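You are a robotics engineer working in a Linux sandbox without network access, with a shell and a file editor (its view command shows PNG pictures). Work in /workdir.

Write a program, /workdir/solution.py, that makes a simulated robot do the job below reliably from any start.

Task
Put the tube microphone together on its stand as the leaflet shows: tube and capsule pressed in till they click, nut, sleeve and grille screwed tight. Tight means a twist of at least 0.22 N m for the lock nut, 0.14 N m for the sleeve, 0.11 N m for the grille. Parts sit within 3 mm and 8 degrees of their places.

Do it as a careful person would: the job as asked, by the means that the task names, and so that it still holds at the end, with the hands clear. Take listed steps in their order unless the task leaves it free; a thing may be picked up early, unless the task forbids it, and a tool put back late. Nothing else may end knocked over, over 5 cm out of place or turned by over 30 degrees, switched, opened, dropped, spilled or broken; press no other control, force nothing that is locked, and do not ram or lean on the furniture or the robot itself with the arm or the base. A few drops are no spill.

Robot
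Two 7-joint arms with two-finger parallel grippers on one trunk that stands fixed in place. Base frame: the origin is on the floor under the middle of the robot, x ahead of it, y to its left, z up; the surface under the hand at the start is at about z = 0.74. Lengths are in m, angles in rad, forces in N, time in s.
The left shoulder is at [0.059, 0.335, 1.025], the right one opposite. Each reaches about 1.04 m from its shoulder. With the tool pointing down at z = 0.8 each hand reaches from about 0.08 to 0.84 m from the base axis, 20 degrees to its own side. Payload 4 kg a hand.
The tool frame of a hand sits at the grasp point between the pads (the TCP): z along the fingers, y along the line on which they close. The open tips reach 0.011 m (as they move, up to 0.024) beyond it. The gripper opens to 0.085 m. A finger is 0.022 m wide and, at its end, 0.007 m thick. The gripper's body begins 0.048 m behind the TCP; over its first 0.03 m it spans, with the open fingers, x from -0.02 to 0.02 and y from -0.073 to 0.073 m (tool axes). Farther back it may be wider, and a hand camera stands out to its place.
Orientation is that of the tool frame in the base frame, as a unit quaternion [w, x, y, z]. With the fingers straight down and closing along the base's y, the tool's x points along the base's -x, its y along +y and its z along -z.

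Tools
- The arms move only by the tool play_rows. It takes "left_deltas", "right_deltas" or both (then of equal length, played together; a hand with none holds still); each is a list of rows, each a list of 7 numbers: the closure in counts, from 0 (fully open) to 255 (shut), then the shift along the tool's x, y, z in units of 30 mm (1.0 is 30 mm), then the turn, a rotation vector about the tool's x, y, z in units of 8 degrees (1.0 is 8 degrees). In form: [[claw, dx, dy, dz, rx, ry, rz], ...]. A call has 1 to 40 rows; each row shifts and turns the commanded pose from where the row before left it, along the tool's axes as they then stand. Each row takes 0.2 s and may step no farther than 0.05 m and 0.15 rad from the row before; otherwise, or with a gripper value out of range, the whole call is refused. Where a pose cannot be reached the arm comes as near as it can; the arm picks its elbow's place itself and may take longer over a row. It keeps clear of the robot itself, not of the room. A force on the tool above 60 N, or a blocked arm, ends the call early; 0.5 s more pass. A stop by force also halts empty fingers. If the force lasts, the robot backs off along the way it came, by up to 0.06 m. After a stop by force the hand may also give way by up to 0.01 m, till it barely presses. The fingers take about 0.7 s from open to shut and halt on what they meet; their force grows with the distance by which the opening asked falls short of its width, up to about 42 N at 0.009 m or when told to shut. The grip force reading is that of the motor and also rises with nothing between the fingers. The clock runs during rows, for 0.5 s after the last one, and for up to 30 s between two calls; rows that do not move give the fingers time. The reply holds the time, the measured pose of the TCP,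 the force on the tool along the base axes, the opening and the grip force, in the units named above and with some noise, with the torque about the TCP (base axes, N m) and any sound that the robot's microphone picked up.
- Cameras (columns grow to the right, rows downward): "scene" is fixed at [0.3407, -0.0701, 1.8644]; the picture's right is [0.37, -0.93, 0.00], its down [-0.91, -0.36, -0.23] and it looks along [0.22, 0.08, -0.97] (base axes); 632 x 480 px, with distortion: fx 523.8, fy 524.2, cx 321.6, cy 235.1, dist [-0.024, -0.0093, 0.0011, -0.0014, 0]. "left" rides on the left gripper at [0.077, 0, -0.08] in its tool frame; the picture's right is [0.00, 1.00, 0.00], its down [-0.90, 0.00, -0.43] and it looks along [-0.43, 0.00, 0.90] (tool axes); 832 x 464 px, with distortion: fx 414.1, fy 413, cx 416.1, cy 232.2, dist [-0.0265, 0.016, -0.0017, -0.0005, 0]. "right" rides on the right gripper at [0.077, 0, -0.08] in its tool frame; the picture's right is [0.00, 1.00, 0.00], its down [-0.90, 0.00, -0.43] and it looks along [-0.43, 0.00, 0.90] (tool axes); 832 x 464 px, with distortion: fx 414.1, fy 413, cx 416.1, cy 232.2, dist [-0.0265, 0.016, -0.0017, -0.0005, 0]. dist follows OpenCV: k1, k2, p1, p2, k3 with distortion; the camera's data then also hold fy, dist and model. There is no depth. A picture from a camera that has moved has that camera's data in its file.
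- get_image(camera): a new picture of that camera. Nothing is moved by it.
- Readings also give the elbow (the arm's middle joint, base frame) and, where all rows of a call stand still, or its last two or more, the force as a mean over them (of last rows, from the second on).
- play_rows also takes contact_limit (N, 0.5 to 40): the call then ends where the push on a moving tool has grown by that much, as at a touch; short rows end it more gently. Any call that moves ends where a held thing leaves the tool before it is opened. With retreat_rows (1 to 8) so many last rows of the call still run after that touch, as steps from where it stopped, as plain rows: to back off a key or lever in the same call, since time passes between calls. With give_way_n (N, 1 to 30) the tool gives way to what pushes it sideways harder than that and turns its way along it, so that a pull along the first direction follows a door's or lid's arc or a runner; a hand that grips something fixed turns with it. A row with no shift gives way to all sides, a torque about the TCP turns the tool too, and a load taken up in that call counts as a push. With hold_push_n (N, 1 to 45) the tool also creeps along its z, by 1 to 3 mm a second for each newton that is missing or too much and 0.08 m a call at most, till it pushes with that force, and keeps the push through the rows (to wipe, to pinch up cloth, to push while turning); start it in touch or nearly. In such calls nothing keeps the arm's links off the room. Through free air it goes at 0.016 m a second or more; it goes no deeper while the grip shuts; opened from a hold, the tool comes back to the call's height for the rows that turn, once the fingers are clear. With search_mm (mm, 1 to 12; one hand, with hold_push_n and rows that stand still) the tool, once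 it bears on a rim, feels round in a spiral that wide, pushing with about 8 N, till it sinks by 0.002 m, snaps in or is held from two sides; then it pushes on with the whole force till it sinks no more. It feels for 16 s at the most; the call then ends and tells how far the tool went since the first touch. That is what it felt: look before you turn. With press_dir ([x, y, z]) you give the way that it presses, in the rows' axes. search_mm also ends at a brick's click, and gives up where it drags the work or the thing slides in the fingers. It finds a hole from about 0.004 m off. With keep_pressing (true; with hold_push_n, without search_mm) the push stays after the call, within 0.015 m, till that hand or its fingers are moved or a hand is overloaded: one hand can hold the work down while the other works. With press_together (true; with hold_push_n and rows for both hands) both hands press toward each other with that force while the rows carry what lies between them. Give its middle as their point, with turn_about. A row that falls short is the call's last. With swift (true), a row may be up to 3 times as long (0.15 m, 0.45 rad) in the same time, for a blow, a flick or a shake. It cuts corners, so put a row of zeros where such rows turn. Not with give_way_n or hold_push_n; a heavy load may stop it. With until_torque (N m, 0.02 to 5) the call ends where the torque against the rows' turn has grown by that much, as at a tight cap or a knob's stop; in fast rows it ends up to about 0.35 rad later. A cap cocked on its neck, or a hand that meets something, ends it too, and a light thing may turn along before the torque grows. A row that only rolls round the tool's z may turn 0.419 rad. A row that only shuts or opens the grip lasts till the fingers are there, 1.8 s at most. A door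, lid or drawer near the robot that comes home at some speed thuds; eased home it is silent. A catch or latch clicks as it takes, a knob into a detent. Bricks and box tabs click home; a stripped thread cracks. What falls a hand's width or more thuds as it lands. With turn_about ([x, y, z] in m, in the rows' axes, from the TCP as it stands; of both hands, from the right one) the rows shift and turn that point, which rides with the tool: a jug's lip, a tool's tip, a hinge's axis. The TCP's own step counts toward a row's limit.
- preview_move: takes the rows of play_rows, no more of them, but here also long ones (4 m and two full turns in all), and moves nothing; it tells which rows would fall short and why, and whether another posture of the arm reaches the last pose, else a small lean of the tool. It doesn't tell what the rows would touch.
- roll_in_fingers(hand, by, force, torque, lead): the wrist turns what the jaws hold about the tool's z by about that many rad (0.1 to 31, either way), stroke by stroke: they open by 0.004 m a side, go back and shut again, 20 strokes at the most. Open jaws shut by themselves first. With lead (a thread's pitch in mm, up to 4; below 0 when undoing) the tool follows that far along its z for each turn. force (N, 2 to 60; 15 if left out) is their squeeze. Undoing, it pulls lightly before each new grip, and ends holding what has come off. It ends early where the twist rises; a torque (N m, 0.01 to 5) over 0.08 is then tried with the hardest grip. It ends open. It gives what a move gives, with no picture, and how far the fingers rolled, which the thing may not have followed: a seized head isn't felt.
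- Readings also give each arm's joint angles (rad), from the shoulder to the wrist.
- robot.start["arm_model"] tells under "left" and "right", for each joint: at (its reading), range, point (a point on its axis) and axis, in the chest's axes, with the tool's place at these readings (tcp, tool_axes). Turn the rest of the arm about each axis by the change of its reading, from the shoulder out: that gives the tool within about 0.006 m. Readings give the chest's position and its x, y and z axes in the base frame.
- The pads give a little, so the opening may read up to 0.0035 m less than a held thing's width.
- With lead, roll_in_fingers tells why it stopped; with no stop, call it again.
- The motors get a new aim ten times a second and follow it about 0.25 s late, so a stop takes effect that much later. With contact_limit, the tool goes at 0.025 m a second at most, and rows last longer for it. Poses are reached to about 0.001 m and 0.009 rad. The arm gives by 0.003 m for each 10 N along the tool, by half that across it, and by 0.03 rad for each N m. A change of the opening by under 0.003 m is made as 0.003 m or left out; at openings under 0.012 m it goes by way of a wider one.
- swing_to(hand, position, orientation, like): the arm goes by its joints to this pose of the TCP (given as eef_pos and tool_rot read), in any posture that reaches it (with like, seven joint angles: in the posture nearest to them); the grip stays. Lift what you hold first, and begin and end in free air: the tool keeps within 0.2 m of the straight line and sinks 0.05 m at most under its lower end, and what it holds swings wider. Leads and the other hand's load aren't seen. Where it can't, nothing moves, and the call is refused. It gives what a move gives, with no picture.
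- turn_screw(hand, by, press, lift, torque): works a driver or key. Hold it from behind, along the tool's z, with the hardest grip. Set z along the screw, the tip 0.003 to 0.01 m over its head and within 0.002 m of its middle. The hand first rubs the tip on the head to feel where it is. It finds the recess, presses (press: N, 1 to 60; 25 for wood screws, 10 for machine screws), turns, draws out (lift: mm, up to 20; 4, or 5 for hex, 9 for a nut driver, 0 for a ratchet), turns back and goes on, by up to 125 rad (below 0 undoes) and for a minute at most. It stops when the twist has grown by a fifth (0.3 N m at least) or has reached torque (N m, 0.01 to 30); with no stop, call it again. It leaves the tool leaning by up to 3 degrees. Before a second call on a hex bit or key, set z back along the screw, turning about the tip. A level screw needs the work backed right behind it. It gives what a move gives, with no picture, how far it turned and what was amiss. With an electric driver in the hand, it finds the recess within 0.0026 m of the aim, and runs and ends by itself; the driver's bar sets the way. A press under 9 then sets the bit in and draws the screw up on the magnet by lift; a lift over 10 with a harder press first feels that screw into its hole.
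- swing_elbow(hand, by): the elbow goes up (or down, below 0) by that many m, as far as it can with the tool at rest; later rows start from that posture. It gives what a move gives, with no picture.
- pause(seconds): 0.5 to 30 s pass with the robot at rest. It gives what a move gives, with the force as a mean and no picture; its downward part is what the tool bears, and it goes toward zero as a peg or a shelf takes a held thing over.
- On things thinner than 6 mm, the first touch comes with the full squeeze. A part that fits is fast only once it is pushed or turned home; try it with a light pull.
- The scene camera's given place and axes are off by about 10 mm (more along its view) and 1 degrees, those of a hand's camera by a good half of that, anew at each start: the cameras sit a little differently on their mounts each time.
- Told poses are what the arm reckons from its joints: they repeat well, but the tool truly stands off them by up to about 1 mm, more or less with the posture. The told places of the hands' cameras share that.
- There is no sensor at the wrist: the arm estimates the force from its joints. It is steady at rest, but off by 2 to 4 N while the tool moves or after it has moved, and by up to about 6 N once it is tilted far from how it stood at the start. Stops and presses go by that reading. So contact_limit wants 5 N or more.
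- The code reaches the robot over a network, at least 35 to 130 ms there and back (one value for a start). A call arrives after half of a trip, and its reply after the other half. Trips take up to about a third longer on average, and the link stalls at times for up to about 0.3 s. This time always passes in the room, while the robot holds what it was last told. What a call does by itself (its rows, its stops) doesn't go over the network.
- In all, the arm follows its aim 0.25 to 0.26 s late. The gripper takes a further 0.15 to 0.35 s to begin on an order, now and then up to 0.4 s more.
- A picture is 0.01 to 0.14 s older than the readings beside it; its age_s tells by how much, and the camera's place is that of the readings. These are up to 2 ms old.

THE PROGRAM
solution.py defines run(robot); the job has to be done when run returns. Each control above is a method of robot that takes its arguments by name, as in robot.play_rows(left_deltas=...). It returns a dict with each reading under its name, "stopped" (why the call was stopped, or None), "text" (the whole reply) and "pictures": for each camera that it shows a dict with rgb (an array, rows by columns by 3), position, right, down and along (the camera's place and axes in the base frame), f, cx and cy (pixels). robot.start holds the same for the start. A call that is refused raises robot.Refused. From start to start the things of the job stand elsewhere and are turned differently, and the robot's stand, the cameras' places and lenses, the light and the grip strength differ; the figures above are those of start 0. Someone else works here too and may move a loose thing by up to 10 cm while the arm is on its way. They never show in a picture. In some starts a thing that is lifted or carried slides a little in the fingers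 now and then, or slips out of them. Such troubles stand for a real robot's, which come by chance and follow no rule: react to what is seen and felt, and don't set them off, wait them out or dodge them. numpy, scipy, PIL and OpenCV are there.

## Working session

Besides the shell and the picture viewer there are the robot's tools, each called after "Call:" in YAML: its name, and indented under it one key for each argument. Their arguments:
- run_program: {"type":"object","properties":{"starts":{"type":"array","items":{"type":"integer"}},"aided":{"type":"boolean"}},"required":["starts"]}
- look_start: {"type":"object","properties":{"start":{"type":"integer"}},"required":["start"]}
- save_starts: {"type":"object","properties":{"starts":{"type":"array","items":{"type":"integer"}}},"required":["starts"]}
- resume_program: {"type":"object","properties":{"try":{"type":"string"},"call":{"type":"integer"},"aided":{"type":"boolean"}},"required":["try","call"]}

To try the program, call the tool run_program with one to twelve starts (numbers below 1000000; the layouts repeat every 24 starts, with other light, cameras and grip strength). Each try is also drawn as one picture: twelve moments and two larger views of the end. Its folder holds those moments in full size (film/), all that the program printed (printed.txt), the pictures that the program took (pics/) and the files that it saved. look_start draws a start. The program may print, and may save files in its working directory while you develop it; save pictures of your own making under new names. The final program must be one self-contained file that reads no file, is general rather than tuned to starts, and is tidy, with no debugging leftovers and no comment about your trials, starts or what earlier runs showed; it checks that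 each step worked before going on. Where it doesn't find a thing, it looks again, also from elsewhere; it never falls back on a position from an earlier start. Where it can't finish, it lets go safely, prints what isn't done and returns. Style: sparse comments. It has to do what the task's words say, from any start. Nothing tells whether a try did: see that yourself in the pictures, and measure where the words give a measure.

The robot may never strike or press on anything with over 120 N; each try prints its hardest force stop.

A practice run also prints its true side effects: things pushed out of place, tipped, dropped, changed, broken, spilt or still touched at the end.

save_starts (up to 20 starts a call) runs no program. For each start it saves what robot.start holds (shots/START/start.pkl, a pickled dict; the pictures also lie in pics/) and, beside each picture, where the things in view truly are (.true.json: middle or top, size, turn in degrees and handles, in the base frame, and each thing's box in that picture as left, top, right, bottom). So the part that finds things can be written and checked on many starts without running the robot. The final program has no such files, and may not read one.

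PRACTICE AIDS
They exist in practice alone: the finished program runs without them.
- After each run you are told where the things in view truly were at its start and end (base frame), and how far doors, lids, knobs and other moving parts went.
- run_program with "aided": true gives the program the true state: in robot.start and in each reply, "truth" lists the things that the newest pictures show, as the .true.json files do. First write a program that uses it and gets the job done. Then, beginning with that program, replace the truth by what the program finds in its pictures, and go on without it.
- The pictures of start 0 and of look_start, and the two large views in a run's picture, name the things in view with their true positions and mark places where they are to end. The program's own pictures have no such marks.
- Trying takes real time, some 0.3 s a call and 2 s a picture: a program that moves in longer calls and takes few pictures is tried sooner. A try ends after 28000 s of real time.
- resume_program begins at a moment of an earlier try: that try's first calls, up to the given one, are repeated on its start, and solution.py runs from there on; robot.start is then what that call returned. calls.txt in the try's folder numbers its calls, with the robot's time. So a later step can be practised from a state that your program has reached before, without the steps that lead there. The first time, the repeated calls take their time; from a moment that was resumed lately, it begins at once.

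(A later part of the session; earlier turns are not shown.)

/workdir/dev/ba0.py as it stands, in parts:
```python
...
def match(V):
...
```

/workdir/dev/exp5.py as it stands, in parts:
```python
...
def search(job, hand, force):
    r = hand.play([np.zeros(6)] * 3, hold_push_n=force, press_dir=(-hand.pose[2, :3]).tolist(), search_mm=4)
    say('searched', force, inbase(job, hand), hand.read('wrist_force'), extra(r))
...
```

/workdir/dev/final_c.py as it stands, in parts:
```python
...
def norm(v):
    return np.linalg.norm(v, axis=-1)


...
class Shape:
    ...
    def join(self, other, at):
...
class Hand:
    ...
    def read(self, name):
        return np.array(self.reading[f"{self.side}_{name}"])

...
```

View /workdir/pics/a.png

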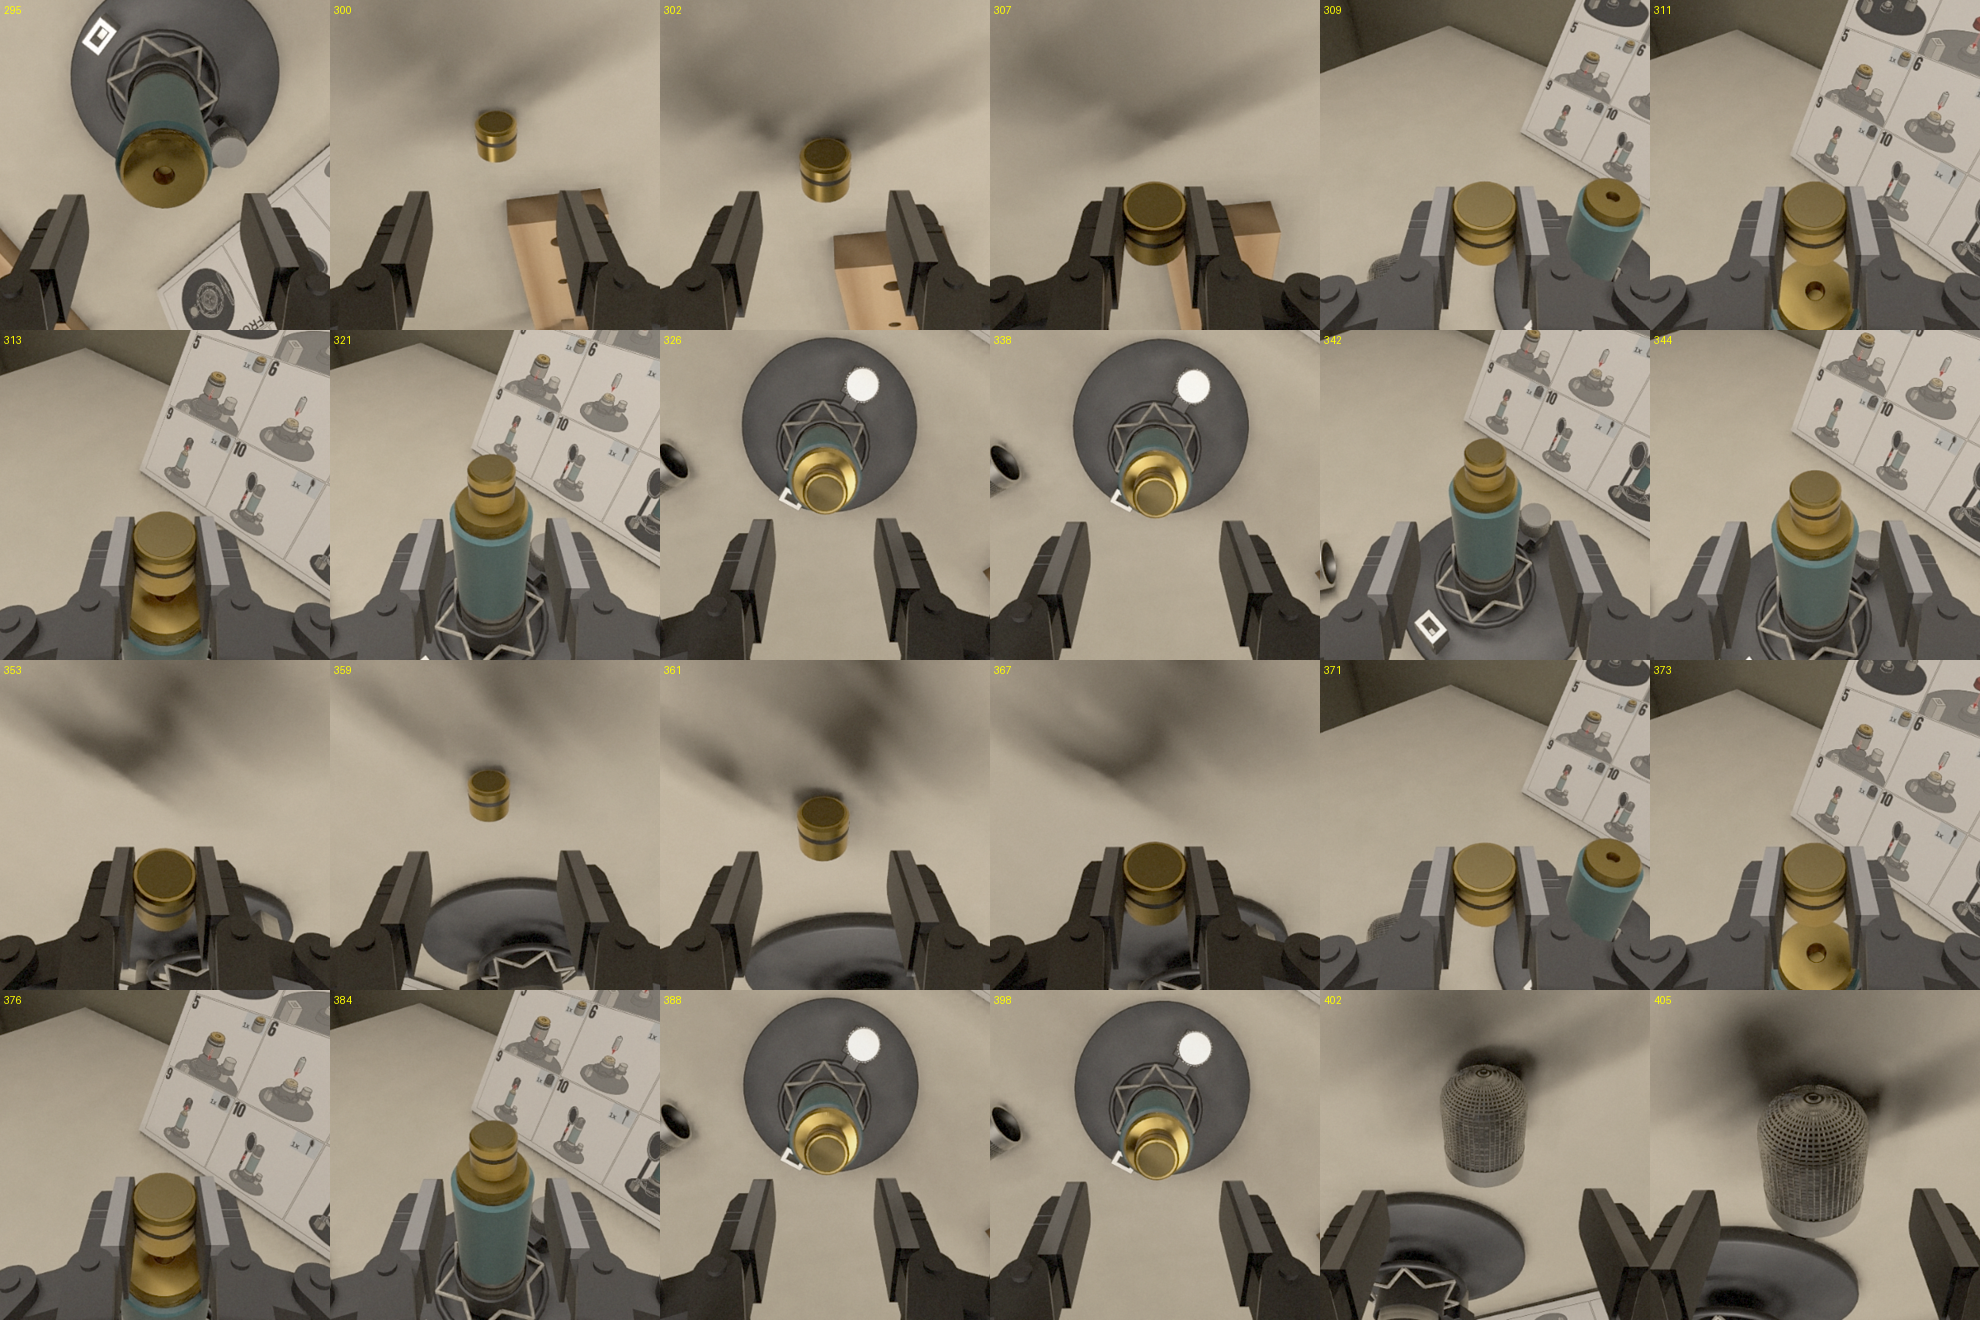

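```bash
cd /workdir; grep -l "no click\|does not go home" runs/*/printed.txt; echo; python3 - <<'E'
import glob,re
for d in sorted(glob.glob('runs/0[34]*')):
    try: L=open(d+'/log.txt').read().split('\n')
    except: continue
    part=None; out=[]
    for l in L:
        m=re.match(r'\s+== (\w+)',l)
        if m: part=m[1]
        if l.startswith('#') and re.search(r'snap|click',l):
            f=re.search(r'F=\[([^]]*)\]',l); w=re.search(r' w=(\S+)',l); z=re.search(r'pos=\[[^,]*,[^,]*, ([^]]*)\]',l); cl=re.search(r'contact_limit=(\S+)',l)
            out.append(f"{part}:{l.split()[0]} Fz={f[1].split(',')[2] if f else None} w={w[1] if w else None} cl={cl[1][:4] if cl else None}")
    print(d[5:],' | '.join(out))
E
grep -h "snap\|click" runs/046*/log.txt | cut -c1-420
```

```text
runs/037_start336/printed.txt
runs/044_start601/printed.txt
runs/047_start733/printed.txt

030_start300 
030_start301 
030_start302 
030_start303 
030_start304 
030_start305 
030_start306 
030_start307 
030_start308 
030_start309 
030_start310 
030_start311 
031_start241 tube:#174 Fz= 23.8 w=0.0209 cl=25 | capsule:#264 Fz= 17.7 w=0.0235 cl=25
031_start243 tube:#178 Fz= 27.3 w=0.0208 cl=25 | capsule:#273 Fz= 25.5 w=0.0236 cl=25
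031_start244 tube:#227 Fz= 0.1 w=0.0208 cl=25 | capsule:#297 Fz= 21.8 w=0.0239 cl=25
031_start248 tube:#175 Fz= 4.1 w=0.0207 cl=25
031_start249 tube:#170 Fz= 24.4 w=0.0209 cl=25 | capsule:#242 Fz= 24.4 w=0.0239 cl=25
031_start266 tube:#210 Fz= 1.9 w=0.0209 cl=25 | capsule:#293 Fz= 1.4 w=0.0241 cl=25
032_start250 tube:#174 Fz= 21.0 w=0.0208 cl=31.0 | capsule:#259 Fz= 21.8 w=0.024 cl=31.0
032_start251 tube:#176 Fz= 26.7 w=0.0208 cl=31.0 | capsule:#270 Fz= 35.5 w=0.0 cl=36.0
032_start253 tube:#241 Fz= 25.7 w=0.0208 cl=31.0 | capsule:#316 Fz= 22.7 w=0.024 cl=31.0
032_start255 tube:#182 Fz= 29.5 w=0.0208 cl=31.0 | capsule:#255 Fz= 28.6 w=0.0241 cl=31.0
032_start257 tube:#200 Fz= 4.7 w=0.0205 cl=31.0 | capsule:#286 Fz= 38.6 w=0.0 cl=36.0
032_start272 tube:#163 Fz= 3.3 w=0.0209 cl=31.0 | capsule:#246 Fz= 0.9 w=0.0239 cl=31.0
033_start259 
033_start261 
033_start262 
033_start264 
033_start265 tube:#380 Fz= 28.7 w=0.0208 cl=31.0
033_start267 
034_start251 
034_start257 tube:#289 Fz= 1.5 w=0.0209 cl=31.0 | capsule:#371 Fz= 1.1 w=0.0239 cl=31.0
034_start259 tube:#310 Fz= 27.3 w=0.0209 cl=31.0 | capsule:#400 Fz= 45.9 w=0.0 cl=23.7
034_start261 
034_start262 tube:#292 Fz= 23.7 w=0.0204 cl=31.0 | capsule:#422 Fz= 42.2 w=0.0 cl=24.8
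034_start264 tube:#318 Fz= 18.0 w=0.0209 cl=31.0 | capsule:#419 Fz= 22.7 w=0.024 cl=31.0
035_start262 
036_start264 
037_start336 tube:#203 Fz= 21.0 w=0.0209 cl=31.0 | capsule:#311 Fz= 39.6 w=0.0 cl=27.2
037_start347 
037_start353 tube:#193 Fz= 5.5 w=0.0208 cl=31.0 | capsule:#266 Fz= 27.0 w=0.024 cl=31.0
037_start355 tube:#172 Fz= 22.3 w=0.0208 cl=31.0 | capsule:#247 Fz= 24.8 w=0.024 cl=31.0
037_start357 tube:#329 Fz= 28.0 w=0.0208 cl=31.0
037_start358 tube:#217 Fz= 23.1 w=0.0205 cl=31.0 | capsule:#323 Fz= 27.1 w=0.0 cl=36.0
038_start347 tube:#194 Fz= 23.5 w=0.0207 cl=31.0 | capsule:#287 Fz= 26.7 w=0.0 cl=36.0
038_start357 tube:#198 Fz= 27.9 w=0.0208 cl=31.0 | capsule:#278 Fz= 26.9 w=0.024 cl=31.0
038_start402 tube:#163 Fz= 25.4 w=0.0204 cl=31.0 | capsule:#235 Fz= 27.5 w=0.0241 cl=31.0
038_start405 tube:#193 Fz= 28.5 w=0.0208 cl=31.0 | capsule:#269 Fz= 26.0 w=0.0239 cl=31.0
038_start410 tube:#184 Fz= 1.9 w=0.0208 cl=31.0 | capsule:#291 Fz= 1.7 w=0.024 cl=31.0
038_start413 tube:#173 Fz= 25.3 w=0.0209 cl=31.0 | capsule:#281 Fz= 25.2 w=0.0 cl=36.0
039_start412 tube:#178 Fz= 28.8 w=0.0208 cl=31.0 | capsule:#251 Fz= 25.1 w=0.024 cl=31.0
039_start414 tube:#250 Fz= 23.8 w=0.0207 cl=31.0
039_start415 tube:#246 Fz= 22.2 w=0.0204 cl=31.0 | capsule:#340 Fz= 38.6 w=0.0 cl=25.9
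039_start416 tube:#182 Fz= 4.4 w=0.0204 cl=31.0 | capsule:#254 Fz= 33.6 w=0.024 cl=31.0
039_start417 tube:#164 Fz= 27.2 w=0.0207 cl=31.0 | capsule:#238 Fz= 26.6 w=0.0241 cl=31.0
039_start418 tube:#214 Fz= 29.0 w=0.0 cl=36.0 | capsule:#308 Fz= 25.6 w=0.0235 cl=31.0
040_start414 tube:#251 Fz= 22.8 w=0.0207 cl=31.0 | capsule:#383 Fz= 26.4 w=0.0 cl=36.0
040_start420 tube:#216 Fz= 25.0 w=0.0208 cl=31.0 | capsule:#305 Fz= 25.0 w=0.024 cl=31.0
040_start421 tube:#264 Fz= 26.7 w=0.0207 cl=31.0 | capsule:#336 Fz= 24.5 w=0.0241 cl=31.0
040_start422 tube:#168 Fz= 26.1 w=0.0208 cl=31.0 | capsule:#325 Fz= 30.7 w=0.0 cl=36.0
040_start423 tube:#179 Fz= 26.6 w=0.0208 cl=31.0 | capsule:#268 Fz= 42.6 w=0.0 cl=20.0
040_start424 tube:#211 Fz= 0.3 w=0.0204 cl=31.0 | capsule:#294 Fz= 29.4 w=0.024 cl=31.0
041_start423 tube:#174 Fz= 26.2 w=0.0208 cl=31.0 | capsule:#258 Fz= 42.7 w=0.0 cl=20.0
041_start428 tube:#169 Fz= 3.0 w=0.0206 cl=31.0 | capsule:#274 Fz= 2.0 w=0.0 cl=36.0
041_start429 tube:#183 Fz= 26.7 w=0.0207 cl=31.0 | capsule:#249 Fz= 20.6 w=0.0242 cl=31.0
041_start430 tube:#209 Fz= 27.8 w=0.0203 cl=31.0 | capsule:#315 Fz= 23.6 w=0.0239 cl=31.0
041_start431 tube:#219 Fz= 24.2 w=0.0205 cl=31.0 | capsule:#299 Fz= 26.7 w=0.0238 cl=31.0
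041_start446 tube:#173 Fz= 30.1 w=0.0208 cl=31.0 | capsule:#271 Fz= 22.8 w=0.0239 cl=31.0
044_start600 tube:#211 Fz= 24.5 w=0.0207 cl=31.0 | capsule:#345 Fz= 40.9 w=0.0 cl=23.9
044_start601 tube:#221 Fz= 23.1 w=0.0209 cl=31.0 | capsule:#326 Fz= 24.0 w=0.0 cl=36.0
044_start605 tube:#218 Fz= 22.6 w=0.0208 cl=31.0 | capsule:#327 Fz= 39.8 w=0.0 cl=22.3
044_start608 tube:#192 Fz= 4.3 w=0.0209 cl=31.0 | capsule:#264 Fz= 28.9 w=0.0241 cl=31.0
044_start610 tube:#172 Fz= 23.4 w=0.0208 cl=31.0 | capsule:#250 Fz= 26.1 w=0.024 cl=31.0
044_start615 tube:#170 Fz= 25.6 w=0.0206 cl=31.0 | capsule:#283 Fz= 34.9 w=0.0 cl=36.0
046_start744 tube:#184 Fz= 23.0 w=0.0208 cl=31.0 | capsule:#301 Fz= 19.7 w=0.0236 cl=31.0
046_start751 tube:#215 Fz= 25.8 w=0.0205 cl=31.0 | capsule:#311 Fz= 42.2 w=0.0 cl=22.1
046_start757 tube:#237 Fz= 19.5 w=0.0209 cl=31.0 | capsule:#323 Fz= 27.5 w=0.0241 cl=31.0
046_start766 tube:#221 Fz= 26.2 w=0.0205 cl=31.0 | capsule:#319 Fz= 25.5 w=0.0 cl=36.0
#184 play_rows 18 rows claw 228 sum [-0.58 -0.    0.12  0.    0.    0.  ] contact_limit=31.0 t=581.0 pos=[0.6801, 0.0199, 0.8485] F=[-3.5, -5.1, 23.0] T=[-0.31, 0.31, 0.21] w=0.0208 g=36.8 | ['heard: snap'] ['heard']
#301 play_rows 19 rows claw 219 sum [-0.6  -0.    0.16  0.    0.    0.  ] contact_limit=31.0 t=866.5 pos=[0.6813, 0.0222, 0.9231] F=[-4.5, -3.9, 19.7] T=[0.04, 0.23, -0.09] w=0.0236 g=36.6 | ['heard: snap'] ['heard']
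#215 play_rows 18 rows claw 228 sum [-0.57  0.    0.15  0.    0.    0.  ] contact_limit=31.0 t=621.2 pos=[0.6304, 0.0678, 0.8581] F=[-7.6, -5.7, 25.8] T=[0.65, 0.67, -0.05] w=0.0205 g=44.8 | ['heard: snap'] ['heard']
#311 play_rows 12 rows claw 255 sum [-0.    0.    0.38  0.    0.    0.  ] contact_limit=22.1 t=891.3 pos=[0.6307, 0.0849, 0.9496] F=[-8.7, 3.0, 42.2] T=[0.73, 0.68, 0.08] w=0.0 g=38.2 | ['heard: snap'] ['heard']
#237 play_rows 18 rows claw 228 sum [-0.57  0.    0.15  0.    0.    0.  ] contact_limit=31.0 t=709.3 pos=[0.6593, 0.0809, 0.8575] F=[-7.3, 1.8, 19.5] T=[0.91, -0.46, 0.12] w=0.0209 g=47.2 | ['heard: snap'] ['heard']
#323 play_rows 19 rows claw 219 sum [-0.61 -0.    0.15  0.    0.    0.  ] contact_limit=31.0 t=967.9 pos=[0.6731, 0.1108, 0.9231] F=[-2.4, 1.7, 27.5] T=[0.31, 0.29, -0.23] w=0.0241 g=46.9 | ['heard: snap'] ['heard']
#221 play_rows 19 rows claw 228 sum [-0.54  0.    0.31  0.    0.    0.  ] contact_limit=31.0 t=593.9 pos=[0.6849, 0.0877, 0.8625] F=[-3.4, 2.1, 26.2] T=[0.3, 0.29, -0.66] w=0.0205 g=37.3 | ['heard: snap'] ['heard']
#319 play_rows 22 rows claw 255 sum [-0.15 -0.    0.72  0.    0.    0.  ] contact_limit=36.0 t=849.8 pos=[0.6835, 0.0685, 0.9518] F=[-5.4, 2.1, 25.5] T=[0.0, 0.17, -0.17] w=0.0 g=27.7 | ['heard: snap'] ['heard']
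```

```bash
cd /workdir; grep -n "no click\|does not go home" runs/037_start336/printed.txt runs/044_start601/printed.txt; show(){ awk "/^#$2 /{p=1} /^#$3 /{p=0} p" runs/$1/log.txt | cut -c1-230; echo; }; show 046_start751 296 317; show 034_start259 385 404; show 041_start423 245 262
```

```text
runs/037_start336/printed.txt:3:filter: it does not go home; trying again
runs/044_start601/printed.txt:1:ring: it does not go home; trying again
#296 get_image right
  held capsule slid [ 0.   0.  -0.1] turned [-0. -0. -0.] sup [0.35 0.41]
  base moved [-0.4 -0.7  0.7] -0.0 sup [0.45 0.32 0.48] [ 0.2 -0.1 77.7] 
#297 play_rows 1 rows claw 219 sum [-0.28 -0.01  0.06  0.    0.    0.  ] contact_limit=10 t=854.4 pos=[0.6308, 0.07, 0.9345] F=[-1.9, 0.8, -1.3] T=[0.43, 0.13, -0.21] w=0.0239 g=47.9
#298 play_rows 11 rows claw 219 sum [-0.48  0.    0.13  0.    0.    0.  ] contact_limit=6 t=857.2 pos=[0.6311, 0.0706, 0.9256] F=[-2.0, -0.4, 0.5] T=[0.28, 0.12, 0.0] w=0.0239 g=47.5 | ["stopped in row 11 (right hand): the force o
  lowered capsule -0.0
#299 play_rows 18 rows claw 219 sum [-0.57 -0.    0.15  0.    0.    0.  ] contact_limit=31.0 t=861.4 pos=[0.6318, 0.0714, 0.9251] F=[-5.6, -4.0, 22.8] T=[0.45, 0.27, -0.16] w=0.0239 g=48.0
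#300 play_rows 3 rows claw 219 sum [ 0.57  0.03 -0.12  0.01  0.09 -0.07] t=862.6 pos=[0.6318, 0.0714, 0.9256] F=[-3.1, -0.8, 1.3] T=[0.32, 0.13, -0.29] w=0.0239 g=47.6
#301 play_rows 1 rows claw 141 sum [0. 0. 0. 0. 0. 0.] t=863.8 pos=[0.6319, 0.0719, 0.9237] F=[-2.4, 1.3, -0.7] T=[0.26, 0.01, -0.29] w=0.038 g=0.0
#302 play_rows 3 rows claw 141 sum [-0.03  0.01 -1.64  0.04 -0.08  0.05] contact_limit=10 t=866.4 pos=[0.6326, 0.0241, 0.936] F=[-0.2, 2.0, -0.3] T=[0.29, 0.26, 0.1] w=0.038 g=0.0
#303 get_image right
  seated capsule [ 0.1 -0.2  0.1] z=[ 0.001 -0.001  1.   ] hx=-0.0 sup 0.40 col 0.92 1 False
#304 swing_to right t=871.7 pos=[0.2704, -0.5203, 1.1] F=[-0.8, 0.0, 0.5] T=[-0.02, -0.03, -0.03] w=0.038 g=0.0
#305 swing_to left t=875.4 pos=[0.6301, 0.0847, 1.0041] F=[0.5, -0.6, -1.5] T=[0.33, 0.36, -0.13] w=0.0847 g=0.2
#306 get_image left
  base moved [-0.4 -0.1 -1.4] -0.0 sup [0.31 0.38 0.24] [-0.3  0.5 77.7] 
#307 play_rows 1 rows claw 255 sum [0. 0. 0. 0. 0. 0.] t=878.1 pos=[0.63, 0.0855, 1.0041] F=[0.9, -0.9, -1.1] T=[0.44, 0.4, 0.0] w=0.0 g=38.9
#308 play_rows 3 rows claw 255 sum [ 0.   -0.01  1.45 -0.   -0.    0.  ] contact_limit=10 t=880.4 pos=[0.6299, 0.0854, 0.9604] F=[0.8, 0.5, -1.5] T=[0.02, 0.13, 0.02] w=0.0 g=38.3
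#309 play_rows 10 rows claw 255 sum [0.   0.   0.47 0.   0.   0.  ] contact_limit=6 t=883.3 pos=[0.6302, 0.0854, 0.9512] F=[2.1, -0.1, -0.2] T=[0.2, 0.54, 0.12] w=0.0 g=38.0 | ["stopped in row 10 (left hand): the force on the tool
  lowered None -1.4
#310 play_rows 22 rows claw 255 sum [-0.    0.    0.71  0.    0.    0.  ] contact_limit=36.0 t=888.3 pos=[0.6307, 0.0849, 0.9506] F=[-4.9, 1.9, 27.7] T=[0.34, 0.47, 0.08] w=0.0 g=37.9
#311 play_rows 12 rows claw 255 sum [-0.    0.    0.38  0.    0.    0.  ] contact_limit=22.1 t=891.3 pos=[0.6307, 0.0849, 0.9496] F=[-8.7, 3.0, 42.2] T=[0.73, 0.68, 0.08] w=0.0 g=38.2 | ['heard: snap'] ['heard']
#312 play_rows 6 rows claw 255 sum [ 0.03  0.01 -1.04 -0.04  0.06 -0.  ] t=893.1 pos=[0.6302, 0.0849, 0.9499] F=[0.4, -0.6, 3.5] T=[0.42, 0.24, 0.1] w=0.0 g=37.8
#313 play_rows 3 rows claw 255 sum [-0.   -0.02 -1.77  0.02 -0.09 -0.02] contact_limit=10 t=895.9 pos=[0.6304, 0.0859, 1.0015] F=[1.6, -2.3, -2.1] T=[0.48, 0.49, -0.32] w=0.0 g=38.1
#314 play_rows 1 rows claw 105 sum [0. 0. 0. 0. 0. 0.] t=897.3 pos=[0.6304, 0.0859, 1.0016] F=[1.5, -2.0, -2.1] T=[0.45, 0.49, -0.31] w=0.0498 g=0.1
#315 get_image left
  seated capsule [ 0.7  0.  -1.9] z=[ 0.002 -0.     1.   ] hx=0.0 sup 0.33 col 0.96 1 False
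#316 pause seconds=0.5 t=898.7
  == grille real 1119s
  plan grille 1.6 left (-75, 0) direct open 70 0s

#385 play_rows 1 rows claw 219 sum [-0.26 -0.    0.15  0.   -0.    0.  ] contact_limit=10 t=1153.3 pos=[0.6321, 0.1304, 0.9391] F=[-1.7, -1.0, 0.6] T=[0.16, -0.19, -0.04] w=0.024 g=43.1
#386 play_rows 11 rows claw 219 sum [-0.43 -0.    0.25  0.    0.    0.  ] contact_limit=6 t=1156.1 pos=[0.6321, 0.1304, 0.9295] F=[-2.1, -1.4, 0.2] T=[0.24, -0.29, -0.19] w=0.024 g=43.2 | ["stopped in row 11 (left hand): the force
  lowered capsule -0.4
#387 play_rows 18 rows claw 219 sum [-0.52 -0.    0.3   0.    0.    0.  ] contact_limit=31.0 t=1160.3 pos=[0.6331, 0.1304, 0.9268] F=[-3.8, -0.6, 25.1] T=[0.44, -0.45, -0.08] w=0.0235 g=42.6
#388 play_rows 3 rows claw 219 sum [ 0.45  0.02 -0.23 -0.02  0.17 -0.1 ] t=1161.5 pos=[0.6324, 0.1303, 0.9269] F=[-2.0, -1.6, 2.8] T=[0.18, -0.22, 0.02] w=0.0235 g=43.0
#389 play_rows 1 rows claw 141 sum [0. 0. 0. 0. 0. 0.] t=1162.6 pos=[0.6322, 0.1301, 0.9254] F=[-0.9, -2.5, 0.5] T=[0.13, -0.04, 0.12] w=0.0385 g=0.1
#390 play_rows 3 rows claw 141 sum [-0.06 -0.01 -1.67  0.02  0.04  0.01] contact_limit=10 t=1165.2 pos=[0.5957, 0.1049, 0.9483] F=[0.8, -0.6, -0.7] T=[0.27, -0.16, 0.12] w=0.0385 g=0.0
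#391 get_image left
  seated capsule [ 0.2  0.4 -0.7] z=[0.001 0.003 1.   ] hx=-0.0 sup 0.43 col 0.94 1 False
#392 swing_to left t=1167.4 pos=[0.6088, 0.1145, 0.9635] F=[-2.0, -1.5, 1.3] T=[0.02, -0.14, -0.17] w=0.0385 g=0.1
#393 swing_to left t=1169.0 pos=[0.6211, 0.1228, 0.9759] F=[-1.3, -0.7, 0.8] T=[-0.04, -0.34, -0.11] w=0.0385 g=0.0
#394 swing_to left t=1171.6 pos=[0.6457, 0.1403, 1.0034] F=[-0.3, 0.2, 0.4] T=[-0.02, -0.1, -0.03] w=0.0385 g=0.0
#395 get_image left
  base moved [-0.5  1.  -0.1] -0.0 sup [0.36 0.42 0.31] [-0.4  1.3 78. ] 
#396 play_rows 1 rows claw 255 sum [0. 0. 0. 0. 0. 0.] t=1173.8 pos=[0.6456, 0.1403, 1.0034] F=[-0.2, -0.2, 0.4] T=[0.02, -0.07, -0.03] w=0.0 g=31.7
#397 play_rows 3 rows claw 255 sum [0.02 0.02 1.4  0.   0.   0.  ] contact_limit=10 t=1176.0 pos=[0.6458, 0.1407, 0.9609] F=[0.3, 0.5, 1.4] T=[-0.12, -0.06, -0.06] w=0.0 g=31.6
#398 play_rows 10 rows claw 255 sum [-0.    0.    0.47  0.    0.    0.  ] contact_limit=6 t=1178.9 pos=[0.6459, 0.1409, 0.9512] F=[-1.0, -0.8, 2.5] T=[0.12, -0.17, 0.22] w=0.0 g=31.4 | ["stopped in row 10 (left hand): the force on
  lowered None -2.1
#399 play_rows 22 rows claw 255 sum [-0.   -0.    0.71  0.    0.    0.  ] contact_limit=36.0 t=1183.9 pos=[0.6472, 0.1409, 0.9507] F=[-4.2, 1.6, 28.8] T=[0.3, 0.12, -0.3] w=0.0 g=33.3
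#400 play_rows 13 rows claw 255 sum [-0.   -0.    0.42  0.    0.    0.  ] contact_limit=23.7 t=1187.0 pos=[0.647, 0.141, 0.9498] F=[-7.1, 2.8, 45.9] T=[0.14, 0.7, 0.07] w=0.0 g=33.0 | ['heard: snap'] ['heard']
#401 play_rows 6 rows claw 255 sum [-0.02  0.04 -1.09 -0.11 -0.09 -0.  ] t=1188.8 pos=[0.6465, 0.1413, 0.9503] F=[1.0, -0.3, 4.6] T=[-0.1, 0.32, -0.06] w=0.0 g=31.9
#402 play_rows 3 rows claw 255 sum [ 0.02 -0.01 -1.78  0.12  0.08 -0.02] contact_limit=10 t=1191.5 pos=[0.6454, 0.1418, 1.0017] F=[1.1, -0.7, -0.1] T=[0.02, 0.18, -0.25] w=0.0 g=31.6
#403 play_rows 1 rows claw 105 sum [0. 0. 0. 0. 0. 0.] t=1193.0 pos=[0.6453, 0.1417, 1.002] F=[0.9, -0.7, -0.2] T=[0.03, 0.15, -0.25] w=0.0499 g=0.0

#245 play_rows 11 rows claw 219 sum [-0.48 -0.    0.13  0.    0.    0.  ] contact_limit=6 t=729.9 pos=[0.6232, 0.2312, 0.9254] F=[-2.4, -2.3, 5.6] T=[-0.52, 0.37, -0.41] w=0.0239 g=43.9 | ["stopped in row 11 (right hand): the forc
  lowered capsule -0.1
#246 play_rows 18 rows claw 219 sum [-0.58 -0.    0.15  0.    0.    0.  ] contact_limit=31.0 t=734.1 pos=[0.6237, 0.2313, 0.9249] F=[-4.7, -5.6, 20.9] T=[-0.27, 0.56, -0.43] w=0.0239 g=44.0
#247 play_rows 3 rows claw 219 sum [ 0.56  0.02 -0.14  0.03  0.13 -0.06] t=735.2 pos=[0.6236, 0.2302, 0.9252] F=[-3.0, -2.4, 7.2] T=[-0.69, 0.43, -0.54] w=0.0239 g=43.5
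#248 play_rows 1 rows claw 141 sum [0. 0. 0. 0. 0. 0.] t=736.4 pos=[0.6235, 0.2302, 0.9239] F=[-1.9, -2.7, 4.9] T=[-0.6, 0.4, -0.36] w=0.038 g=0.0
#249 play_rows 3 rows claw 141 sum [-0.04 -0.   -1.7   0.01 -0.01  0.01] contact_limit=10 t=739.0 pos=[0.6175, 0.18, 0.9356] F=[-1.7, -3.3, 4.9] T=[-0.7, 0.5, -0.55] w=0.0385 g=0.0
#250 get_image right
  seated capsule [0.2 0.  0.5] z=[ 0.001 -0.     1.   ] hx=0.0 sup 0.39 col 0.93 1 False
#251 swing_to right t=745.3 pos=[0.2691, -0.5199, 1.1001] F=[0.1, 1.2, -0.2] T=[-0.07, 0.3, -0.02] w=0.0385 g=0.1
#252 swing_to left t=748.0 pos=[0.6256, 0.2468, 1.0034] F=[-0.3, 1.7, -1.5] T=[-0.26, 0.14, -0.11] w=0.058 g=0.0
#253 get_image left
  base moved [ 0.4 -1.7 -0.4] 0.0 sup [0.47 0.53 0.39] [ 0.2  0.8 78. ] 
#254 play_rows 1 rows claw 255 sum [0. 0. 0. 0. 0. 0.] t=750.6 pos=[0.6253, 0.2477, 1.0035] F=[-0.2, 2.0, -1.4] T=[-0.2, 0.12, -0.18] w=0.0 g=35.4
#255 play_rows 3 rows claw 255 sum [-0.04 -0.01  1.41  0.    0.   -0.  ] contact_limit=10 t=752.9 pos=[0.6264, 0.246, 0.9604] F=[0.2, 1.1, 0.4] T=[-0.31, 0.11, 0.17] w=0.0 g=35.3
#256 play_rows 10 rows claw 255 sum [0.   0.   0.47 0.   0.   0.  ] contact_limit=6 t=755.7 pos=[0.6264, 0.2456, 0.9516] F=[-1.4, 1.3, 0.4] T=[-0.28, -0.17, 0.06] w=0.0 g=34.1 | ["stopped in row 10 (left hand): the force on the to
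  lowered None -1.4
#257 play_rows 22 rows claw 255 sum [-0.    0.    0.71  0.    0.    0.  ] contact_limit=36.0 t=760.7 pos=[0.6271, 0.2461, 0.9511] F=[-6.2, 1.9, 30.4] T=[-0.2, 0.1, 0.02] w=0.0 g=33.9
#258 play_rows 11 rows claw 255 sum [-0.    0.    0.33  0.    0.    0.  ] contact_limit=20.0 t=763.5 pos=[0.6277, 0.2457, 0.9503] F=[-9.9, 2.0, 42.7] T=[0.1, 0.32, 0.08] w=0.0 g=34.2 | ['heard: snap'] ['heard']
#259 play_rows 6 rows claw 255 sum [-0.03  0.04 -1.   -0.12 -0.08 -0.02] t=765.2 pos=[0.6279, 0.2473, 0.9505] F=[1.3, 1.9, 0.8] T=[-0.26, 0.15, -0.06] w=0.0 g=35.9
#260 play_rows 3 rows claw 255 sum [ 0.04 -0.01 -1.76  0.1   0.08  0.02] contact_limit=10 t=767.9 pos=[0.6257, 0.2473, 1.0023] F=[-1.6, 0.3, -1.1] T=[-0.03, -0.24, 0.06] w=0.0 g=35.0
#261 play_rows 1 rows claw 105 sum [0. 0. 0. 0. 0. 0.] t=769.5 pos=[0.6258, 0.2474, 1.0019] F=[-1.2, 0.5, -2.3] T=[-0.02, -0.24, -0.12] w=0.0499 g=0.0
```

```bash
cd /workdir; cat > solution.py <<'E'
import numpy as np
from scipy.spatial.transform import Rotation
def run(robot):
    r = robot.start
    def show(tag, r):
        print(tag, r['time'], r['left_eef_pos'], 'F', r['left_wrist_force'], 'T', r['left_wrist_torque'], r['left_gripper_width'], r.get('heard'), r.get('stopped'))
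    show('start', r); print(r['left_tool_rot'])
    R = Rotation.from_quat(np.roll(r['left_tool_rot'], -1)).as_matrix()
    def go(v, n, **k):
        step = (np.array(v) / 1000 / n) @ R / 0.03
        r = robot.play_rows(left_deltas=[[255, *step.round(6).tolist(), 0, 0, 0]] * n, **k); show(f'{v}', r); return r
    for k in range(24):
        r = go((0, 0, -2), 2)
        if r.get('heard') or r.get('stopped') or np.linalg.norm(r['left_wrist_force']) > 57: break
    show('pause', robot.pause(seconds=3))
    print(r['text'])
E
```

```text
(no output)
```

Call:
resume_program:
  try: "047_start733"
  call: 291

```text
start 733: the program ran to its end; ended at 848 s after 23 calls; force stops 0; side effects: mc capsule is still touched; picture: runs/048_start733/film.png
truly, at the start (base frame, m): stand base middle [0.685, 0.095, 0.768], turned -90.0 degrees; rubber ring middle [0.665, 0.276, 0.745], turned 35.0 degrees; shock mount middle [0.672, 0.437, 0.751], turned -171.0 degrees; microphone body middle [0.505, 0.341, 0.763], turned 93.0 degrees; pop filter middle [0.775, -0.25, 0.851], turned -114.0 degrees; lock nut middle [0.753, 0.229, 0.749], turned 79.0 degrees; vacuum tube middle [0.551, -0.022, 0.75], turned 113.0 degrees; sleeve middle [0.676, -0.093, 0.763], turned -129.0 degrees; capsule middle [0.54, -0.177, 0.752], turned -32.0 degrees; grille middle [0.557, 0.23, 0.763], turned 150.0 degrees; parts holder middle [0.711, -0.221, 0.752], turned -114.0 degrees
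truly, at the end (base frame, m): stand base middle [0.686, 0.095, 0.768], turned -90.0 degrees; rubber ring middle [0.672, 0.095, 0.771], turned 23.0 degrees; shock mount middle [0.688, 0.095, 0.787], turned -90.0 degrees; microphone body middle [0.673, 0.094, 0.803], turned 60.0 degrees; pop filter middle [0.775, -0.25, 0.851], turned -114.0 degrees; lock nut middle [0.738, 0.095, 0.797], turned 58.0 degrees; vacuum tube middle [0.673, 0.094, 0.848], turned -138.0 degrees; sleeve middle [0.673, 0.094, 0.861], turned 165.0 degrees; grille middle [0.557, 0.23, 0.763], turned 150.0 degrees; microphone leaflet middle [0.934, 0.095, 0.873], turned -90.0 degrees; parts holder middle [0.711, -0.221, 0.752], turned -114.0 degrees
, 0.01] 0.0 None None
(0, 0, -2) 830.9 [0.6687, 0.0887, 0.9526] F [-5.5, 1.0, 21.1] T [0.12, 0.41, 0.02] 0.0 None None
(0, 0, -2) 831.9 [0.6682, 0.0886, 0.9524] F [-4.5, 0.7, 23.3] T [0.03, 0.47, 0.06] 0.0 None None
(0, 0, -2) 832.9 [0.6681, 0.0888, 0.9524] F [-5.0, 0.2, 25.7] T [0.03, 0.5, 0.05] 0.0 None None
(0, 0, -2) 833.8 [0.6683, 0.0886, 0.9524] F [-6.3, 0.9, 28.4] T [0.02, 0.55, 0.16] 0.0 None None
(0, 0, -2) 834.8 [0.6681, 0.0887, 0.9523] F [-6.5, 1.0, 31.1] T [0.01, 0.56, 0.16] 0.0 None None
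(0, 0, -2) 835.8 [0.6683, 0.0886, 0.9523] F [-7.8, 1.6, 33.4] T [0.0, 0.68, 0.17] 0.0 None None
(0, 0, -2) 836.7 [0.6682, 0.0886, 0.9523] F [-8.1, 1.8, 36.0] T [0.02, 0.72, 0.19] 0.0 None None
(0, 0, -2) 837.7 [0.6683, 0.0887, 0.9522] F [-8.8, 2.0, 38.4] T [0.01, 0.73, 0.18] 0.0 None None
(0, 0, -2) 838.6 [0.6684, 0.0886, 0.9522] F [-9.4, 2.4, 40.9] T [0.01, 0.77, 0.19] 0.0 None None
(0, 0, -2) 839.6 [0.6687, 0.0884, 0.9522] F [-9.9, 2.5, 43.3] T [-0.01, 0.73, 0.22] 0.0 None None
(0, 0, -2) 840.6 [0.6689, 0.088, 0.9522] F [-10.6, 2.9, 45.8] T [0.01, 0.76, 0.22] 0.0 None None
(0, 0, -2) 841.6 [0.6692, 0.0878, 0.9522] F [-10.7, 2.7, 49.6] T [0.05, 0.77, 0.21] 0.0 None None
(0, 0, -2) 842.6 [0.6692, 0.0878, 0.9522] F [-10.4, 3.2, 50.9] T [0.08, 0.81, 0.19] 0.0 None None
(0, 0, -2) 844.1 [0.6702, 0.0871, 0.9537] F [0.3, 1.1, 4.4] T [-0.09, 0.39, 0.17] 0.0 None stopped in row 2 (left hand): the arm was blocked; the commanded pose is now the measured one
pause 847.6 [0.6703, 0.0872, 0.9536] F [-0.6, 0.7, 4.8] T [-0.05, 0.21, 0.15] 0.0 None None
time: 844.1
left_eef_pos: [0.6702, 0.0871, 0.9537]
left_tool_rot: [-0.015, 0.959, 0.262, 0.109]
left_wrist_force: [0.3, 1.1, 4.4]
left_wrist_torque: [-0.09, 0.39, 0.17]
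left_gripper_width: 0.0
left_gripper_force: 28.1
left_joint angles: [0.208, 0.883, -0.642, 0.951, -2.452, -1.344, 1.852]
left_elbow: [0.377, 0.2702, 1.295]
right_eef_pos: [0.2709, -0.5203, 1.0997]
right_tool_rot: [-0.001, -0.002, 1.0, -0.002]
right_wrist_force: [-1.1, 1.0, -0.1]
right_wrist_torque: [-0.34, -0.21, -0.03]
right_gripper_width: 0.0604
right_gripper_force: 0.0
right_joint angles: [-0.73, -0.068, 0.003, 1.752, 0.005, 1.457, -2.405]
right_elbow: [0.0351, -0.315, 1.4451]
left joints allow a turn about the tool's z of: [1.222, -5.061]
chest position: [-0.0001, -0.0, 1.0248]
chest axes: [[1.0, 0.0, 0.0001], [0.0, 1.0, 0.0], [-0.0001, 0.0, 1.0]]
stops so far: 1
stopped in row 2 (left hand): the arm was blocked; the commanded pose is now the measured one
```

```bash
cd /workdir; cp solution.py dev/x_press.py; cp dev/final_c.py solution.py
```

```text
(no output)
```

```bash
cd /workdir; head -14 runs/048_start733/printed.txt; cat > solution.py <<'E'
import numpy as np
from scipy.spatial.transform import Rotation
def run(robot):
    r = robot.start
    def show(tag, r):
        print(tag, r['time'], r['left_eef_pos'], 'F', r['left_wrist_force'], 'T', r['left_wrist_torque'], r.get('heard'), (r.get('stopped') or '')[:60])
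    show('start', r); F0 = np.array(r['left_wrist_force'])
    R = Rotation.from_quat(np.roll(r['left_tool_rot'], -1)).as_matrix()
    def go(v, n, **k):
        step = (np.array(v) / 1000 / n) @ R / 0.03
        r = robot.play_rows(left_deltas=[[255, *step.round(6).tolist(), 0, 0, 0]] * n, **k); show(f'{np.round(v,1)}', r); return r
    for k in range(14):
        F = np.array(r['left_wrist_force']) - F0
        r = go((0.3 * F[0], 0.3 * F[1], -4), 3)
        if r.get('heard') or r.get('stopped') or np.linalg.norm(r['left_wrist_force']) > 57: break
E
```

```text
start 822.3 [0.6692, 0.0909, 0.9538] F [1.1, 0.7, 1.3] T [0.18, 0.35, 0.11] 0.0 None stopped in row 9 (left hand): the force on the tool changed by as much as was asked; the commanded pose now lies on the row's line, as far along as the tool got
[-0.024, 0.96, 0.259, 0.104]
(0, 0, -2) 823.2 [0.6692, 0.0909, 0.9537] F [-0.1, 0.0, 4.0] T [0.12, 0.24, 0.01] 0.0 None None
(0, 0, -2) 824.2 [0.6692, 0.0905, 0.9536] F [-0.4, 0.3, 6.4] T [0.14, 0.29, 0.02] 0.0 None None
(0, 0, -2) 825.1 [0.6694, 0.0908, 0.9535] F [-1.0, -0.1, 9.1] T [0.12, 0.31, 0.03] 0.0 None None
(0, 0, -2) 826.1 [0.6694, 0.0906, 0.9534] F [-1.7, 0.4, 11.3] T [0.07, 0.34, 0.08] 0.0 None None
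(0, 0, -2) 827.1 [0.6687, 0.0897, 0.953] F [-2.6, 0.1, 13.0] T [0.19, 0.32, 0.01] 0.0 None None
(0, 0, -2) 828.0 [0.6685, 0.0894, 0.9527] F [-3.5, 0.0, 15.8] T [0.17, 0.35, 0.03] 0.0 None None
(0, 0, -2) 829.0 [0.6683, 0.0892, 0.9526] F [-3.7, 0.2, 17.2] T [0.15, 0.37, 0.02] 0.0 None None
(0, 0, -2) 830.0 [0.6682, 0.0891, 0.9526] F [-4.2, 0.2, 19.6] T [0.17, 0.38, 0.01] 0.0 None None
(0, 0, -2) 830.9 [0.6687, 0.0887, 0.9526] F [-5.5, 1.0, 21.1] T [0.12, 0.41, 0.02] 0.0 None None
(0, 0, -2) 831.9 [0.6682, 0.0886, 0.9524] F [-4.5, 0.7, 23.3] T [0.03, 0.47, 0.06] 0.0 None None
(0, 0, -2) 832.9 [0.6681, 0.0888, 0.9524] F [-5.0, 0.2, 25.7] T [0.03, 0.5, 0.05] 0.0 None None
(0, 0, -2) 833.8 [0.6683, 0.0886, 0.9524] F [-6.3, 0.9, 28.4] T [0.02, 0.55, 0.16] 0.0 None None
```

Call:
resume_program:
  try: "047_start733"
  call: 291

```text
start 733: the program ran to its end; ended at 836 s after 11 calls; force stops 0; side effects: mc capsule is still touched; picture: runs/049_start733/film.png
truly, at the start (base frame, m): stand base middle [0.685, 0.095, 0.768], turned -90.0 degrees; rubber ring middle [0.665, 0.276, 0.745], turned 35.0 degrees; shock mount middle [0.672, 0.437, 0.751], turned -171.0 degrees; microphone body middle [0.505, 0.341, 0.763], turned 93.0 degrees; pop filter middle [0.775, -0.25, 0.851], turned -114.0 degrees; lock nut middle [0.753, 0.229, 0.749], turned 79.0 degrees; vacuum tube middle [0.551, -0.022, 0.75], turned 113.0 degrees; sleeve middle [0.676, -0.093, 0.763], turned -129.0 degrees; capsule middle [0.54, -0.177, 0.752], turned -32.0 degrees; grille middle [0.557, 0.23, 0.763], turned 150.0 degrees; parts holder middle [0.711, -0.221, 0.752], turned -114.0 degrees
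truly, at the end (base frame, m): stand base middle [0.685, 0.095, 0.768], turned -90.0 degrees; shock mount middle [0.688, 0.095, 0.787], turned -90.0 degrees; microphone body middle [0.673, 0.094, 0.803], turned 60.0 degrees; pop filter middle [0.775, -0.25, 0.851], turned -114.0 degrees; lock nut middle [0.737, 0.095, 0.797], turned 58.0 degrees; sleeve middle [0.673, 0.094, 0.861], turned 164.0 degrees; capsule middle [0.674, 0.094, 0.913], turned -128.0 degrees; grille middle [0.557, 0.23, 0.763], turned 150.0 degrees; microphone leaflet middle [0.934, 0.095, 0.873], turned -90.0 degrees; parts holder middle [0.711, -0.221, 0.752], turned -114.0 degrees
start 822.3 [0.6692, 0.0909, 0.9538] F [1.1, 0.7, 1.3] T [0.18, 0.35, 0.11] None stopped in row 9 (left hand): the force on the tool changed 
[ 0.  0. -4.] 823.4 [0.6692, 0.0906, 0.9536] F [-0.1, 0.2, 5.8] T [0.05, 0.34, 0.07] None 
[-0.4 -0.1 -4. ] 824.8 [0.6687, 0.0898, 0.9533] F [-1.2, 0.6, 10.7] T [0.06, 0.46, 0.03] None 
[-0.7 -0.  -4. ] 825.9 [0.6678, 0.0893, 0.9528] F [-0.8, 0.0, 13.4] T [0.11, 0.28, 0.2] None 
[-0.6 -0.2 -4. ] 827.1 [0.6674, 0.0888, 0.9522] F [-1.6, 0.6, 18.0] T [0.23, 0.36, 0.1] None 
[-0.8 -0.  -4. ] 828.2 [0.6674, 0.0887, 0.9522] F [-2.3, 1.2, 23.0] T [0.23, 0.4, 0.12] None 
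[-1.   0.2 -4. ] 829.4 [0.667, 0.0888, 0.9521] F [-1.2, 0.8, 28.2] T [0.19, 0.62, 0.06] None 
[-0.7  0.  -4. ] 830.6 [0.6671, 0.0886, 0.9521] F [-2.6, 1.6, 33.1] T [0.19, 0.64, 0.07] None 
[-1.1  0.3 -4. ] 831.8 [0.6663, 0.089, 0.952] F [-0.3, 0.6, 36.2] T [0.25, 0.52, 0.2] None 
[-0.4 -0.  -4. ] 832.9 [0.6663, 0.0889, 0.9519] F [-1.4, 1.3, 41.2] T [0.23, 0.53, 0.19] None 
[-0.8  0.2 -4. ] 834.1 [0.666, 0.0888, 0.9519] F [-0.3, 1.9, 46.0] T [0.24, 0.61, 0.25] None 
[-0.4  0.4 -4. ] 836.0 [0.6664, 0.0875, 0.9533] F [-0.4, -0.6, 5.0] T [0.17, 0.31, 0.01] None stopped in row 3 (left hand): the arm was blocked; the comma
```

```bash
cd /workdir; cp solution.py dev/x_press2.py; cp dev/final_c.py solution.py
```

```text
(no output)
```

```bash
cd /workdir; cat > solution.py <<'E'
import numpy as np
from scipy.spatial.transform import Rotation
def run(robot):
    r = robot.start
    def show(tag, r):
        print(tag, r['time'], r['left_eef_pos'], 'F', r['left_wrist_force'], 'T', r['left_wrist_torque'], r.get('heard'), (r.get('stopped') or '')[:160])
    show('start', r); F0 = np.array(r['left_wrist_force'])
    R = Rotation.from_quat(np.roll(r['left_tool_rot'], -1)).as_matrix()
    def go(v, n, **k):
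        step = (np.array(v) / 1000 / n) @ R / 0.03
        r = robot.play_rows(left_deltas=[[255, *step.round(6).tolist(), 0, 0, 0]] * n, **k); show(f'{np.round(v,1)}', r); return r
    r = robot.play_rows(left_deltas=[[255, 0, 0, 0, 0, 0, 0]] * 25, hold_push_n=45, press_dir=(-R[2]).tolist()); show('hold45', r)
    if r.get('heard'): return
    r = go((0, 0, -1), 1)
    for depth, n in ((44, 8), (48, 4), (52, 3), (58, 2)):
        r = go((-0.1 * depth, 0, -depth), n)
        if r.get('heard'): break
        if not r.get('stopped'): go((0.1 * depth, 0, depth), 3)
E
```

```text
(no output)
```

Call:
resume_program:
  try: "047_start733"
  call: 291

```text
start 733: the program ran to its end; ended at 836 s after 7 calls; force stops 2, the hardest at 66 N; side effects: mc capsule is still touched; picture: runs/050_start733/film.png
truly, at the start (base frame, m): stand base middle [0.685, 0.095, 0.768], turned -90.0 degrees; rubber ring middle [0.665, 0.276, 0.745], turned 35.0 degrees; shock mount middle [0.672, 0.437, 0.751], turned -171.0 degrees; microphone body middle [0.505, 0.341, 0.763], turned 93.0 degrees; pop filter middle [0.775, -0.25, 0.851], turned -114.0 degrees; lock nut middle [0.753, 0.229, 0.749], turned 79.0 degrees; vacuum tube middle [0.551, -0.022, 0.75], turned 113.0 degrees; sleeve middle [0.676, -0.093, 0.763], turned -129.0 degrees; capsule middle [0.54, -0.177, 0.752], turned -32.0 degrees; grille middle [0.557, 0.23, 0.763], turned 150.0 degrees; parts holder middle [0.711, -0.221, 0.752], turned -114.0 degrees
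truly, at the end (base frame, m): stand base middle [0.686, 0.095, 0.768], turned -90.0 degrees; shock mount middle [0.688, 0.095, 0.787], turned -90.0 degrees; microphone body middle [0.672, 0.094, 0.804], turned 60.0 degrees; pop filter middle [0.775, -0.25, 0.851], turned -114.0 degrees; lock nut middle [0.738, 0.095, 0.797], turned 58.0 degrees; sleeve middle [0.672, 0.096, 0.862], turned 165.0 degrees; capsule middle [0.671, 0.097, 0.914], turned -117.0 degrees; grille middle [0.557, 0.23, 0.763], turned 150.0 degrees; microphone leaflet middle [0.934, 0.095, 0.873], turned -90.0 degrees; parts holder middle [0.711, -0.221, 0.752], turned -114.0 degrees
start 822.3 [0.6692, 0.0909, 0.9538] F [1.1, 0.7, 1.3] T [0.18, 0.35, 0.11] None stopped in row 9 (left hand): the force on the tool changed by as much as was asked; the commanded pose now lies on the row's line, as far along as the tool got
hold45 827.8 [0.6682, 0.0879, 0.9522] F [-9.6, 3.2, 45.1] T [0.03, 0.68, 0.25] None 
[ 0  0 -1] 828.6 [0.6686, 0.0878, 0.9522] F [-10.8, 3.3, 46.5] T [0.0, 0.57, 0.29] None 
[ -4.4   0.  -44. ] 829.8 [0.669, 0.087, 0.9539] F [-1.1, 1.1, 4.9] T [0.12, 0.34, 0.16] None stopped in row 4 (left hand): the force on the tool passed its limit at 66 N (the readings are from after the stop); the commanded pose is now the measured one
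[ -4.8   0.  -48. ] 831.6 [0.6684, 0.083, 0.9529] F [0.5, -1.1, 5.9] T [0.05, 0.37, 0.16] None stopped in row 4 (left hand): the arm was blocked; the commanded pose is now the measured one
[ -5.2   0.  -52. ] 833.0 [0.6699, 0.0771, 0.9517] F [0.3, 0.4, 3.3] T [-0.16, 0.09, 0.07] None stopped in row 3 (left hand): the force on the tool passed its limit at 65 N (the readings are from after the stop); the commanded pose is now the measured one
[ -5.8   0.  -58. ] 834.0 [0.6744, 0.0661, 0.9221] F [0.3, -6.5, 33.8] T [0.38, -0.16, 0.03] None 
[ 5.8  0.  58. ] 835.9 [0.6712, 0.0791, 0.951] F [1.3, -0.2, -0.4] T [0.09, 0.11, 0.13] None
```

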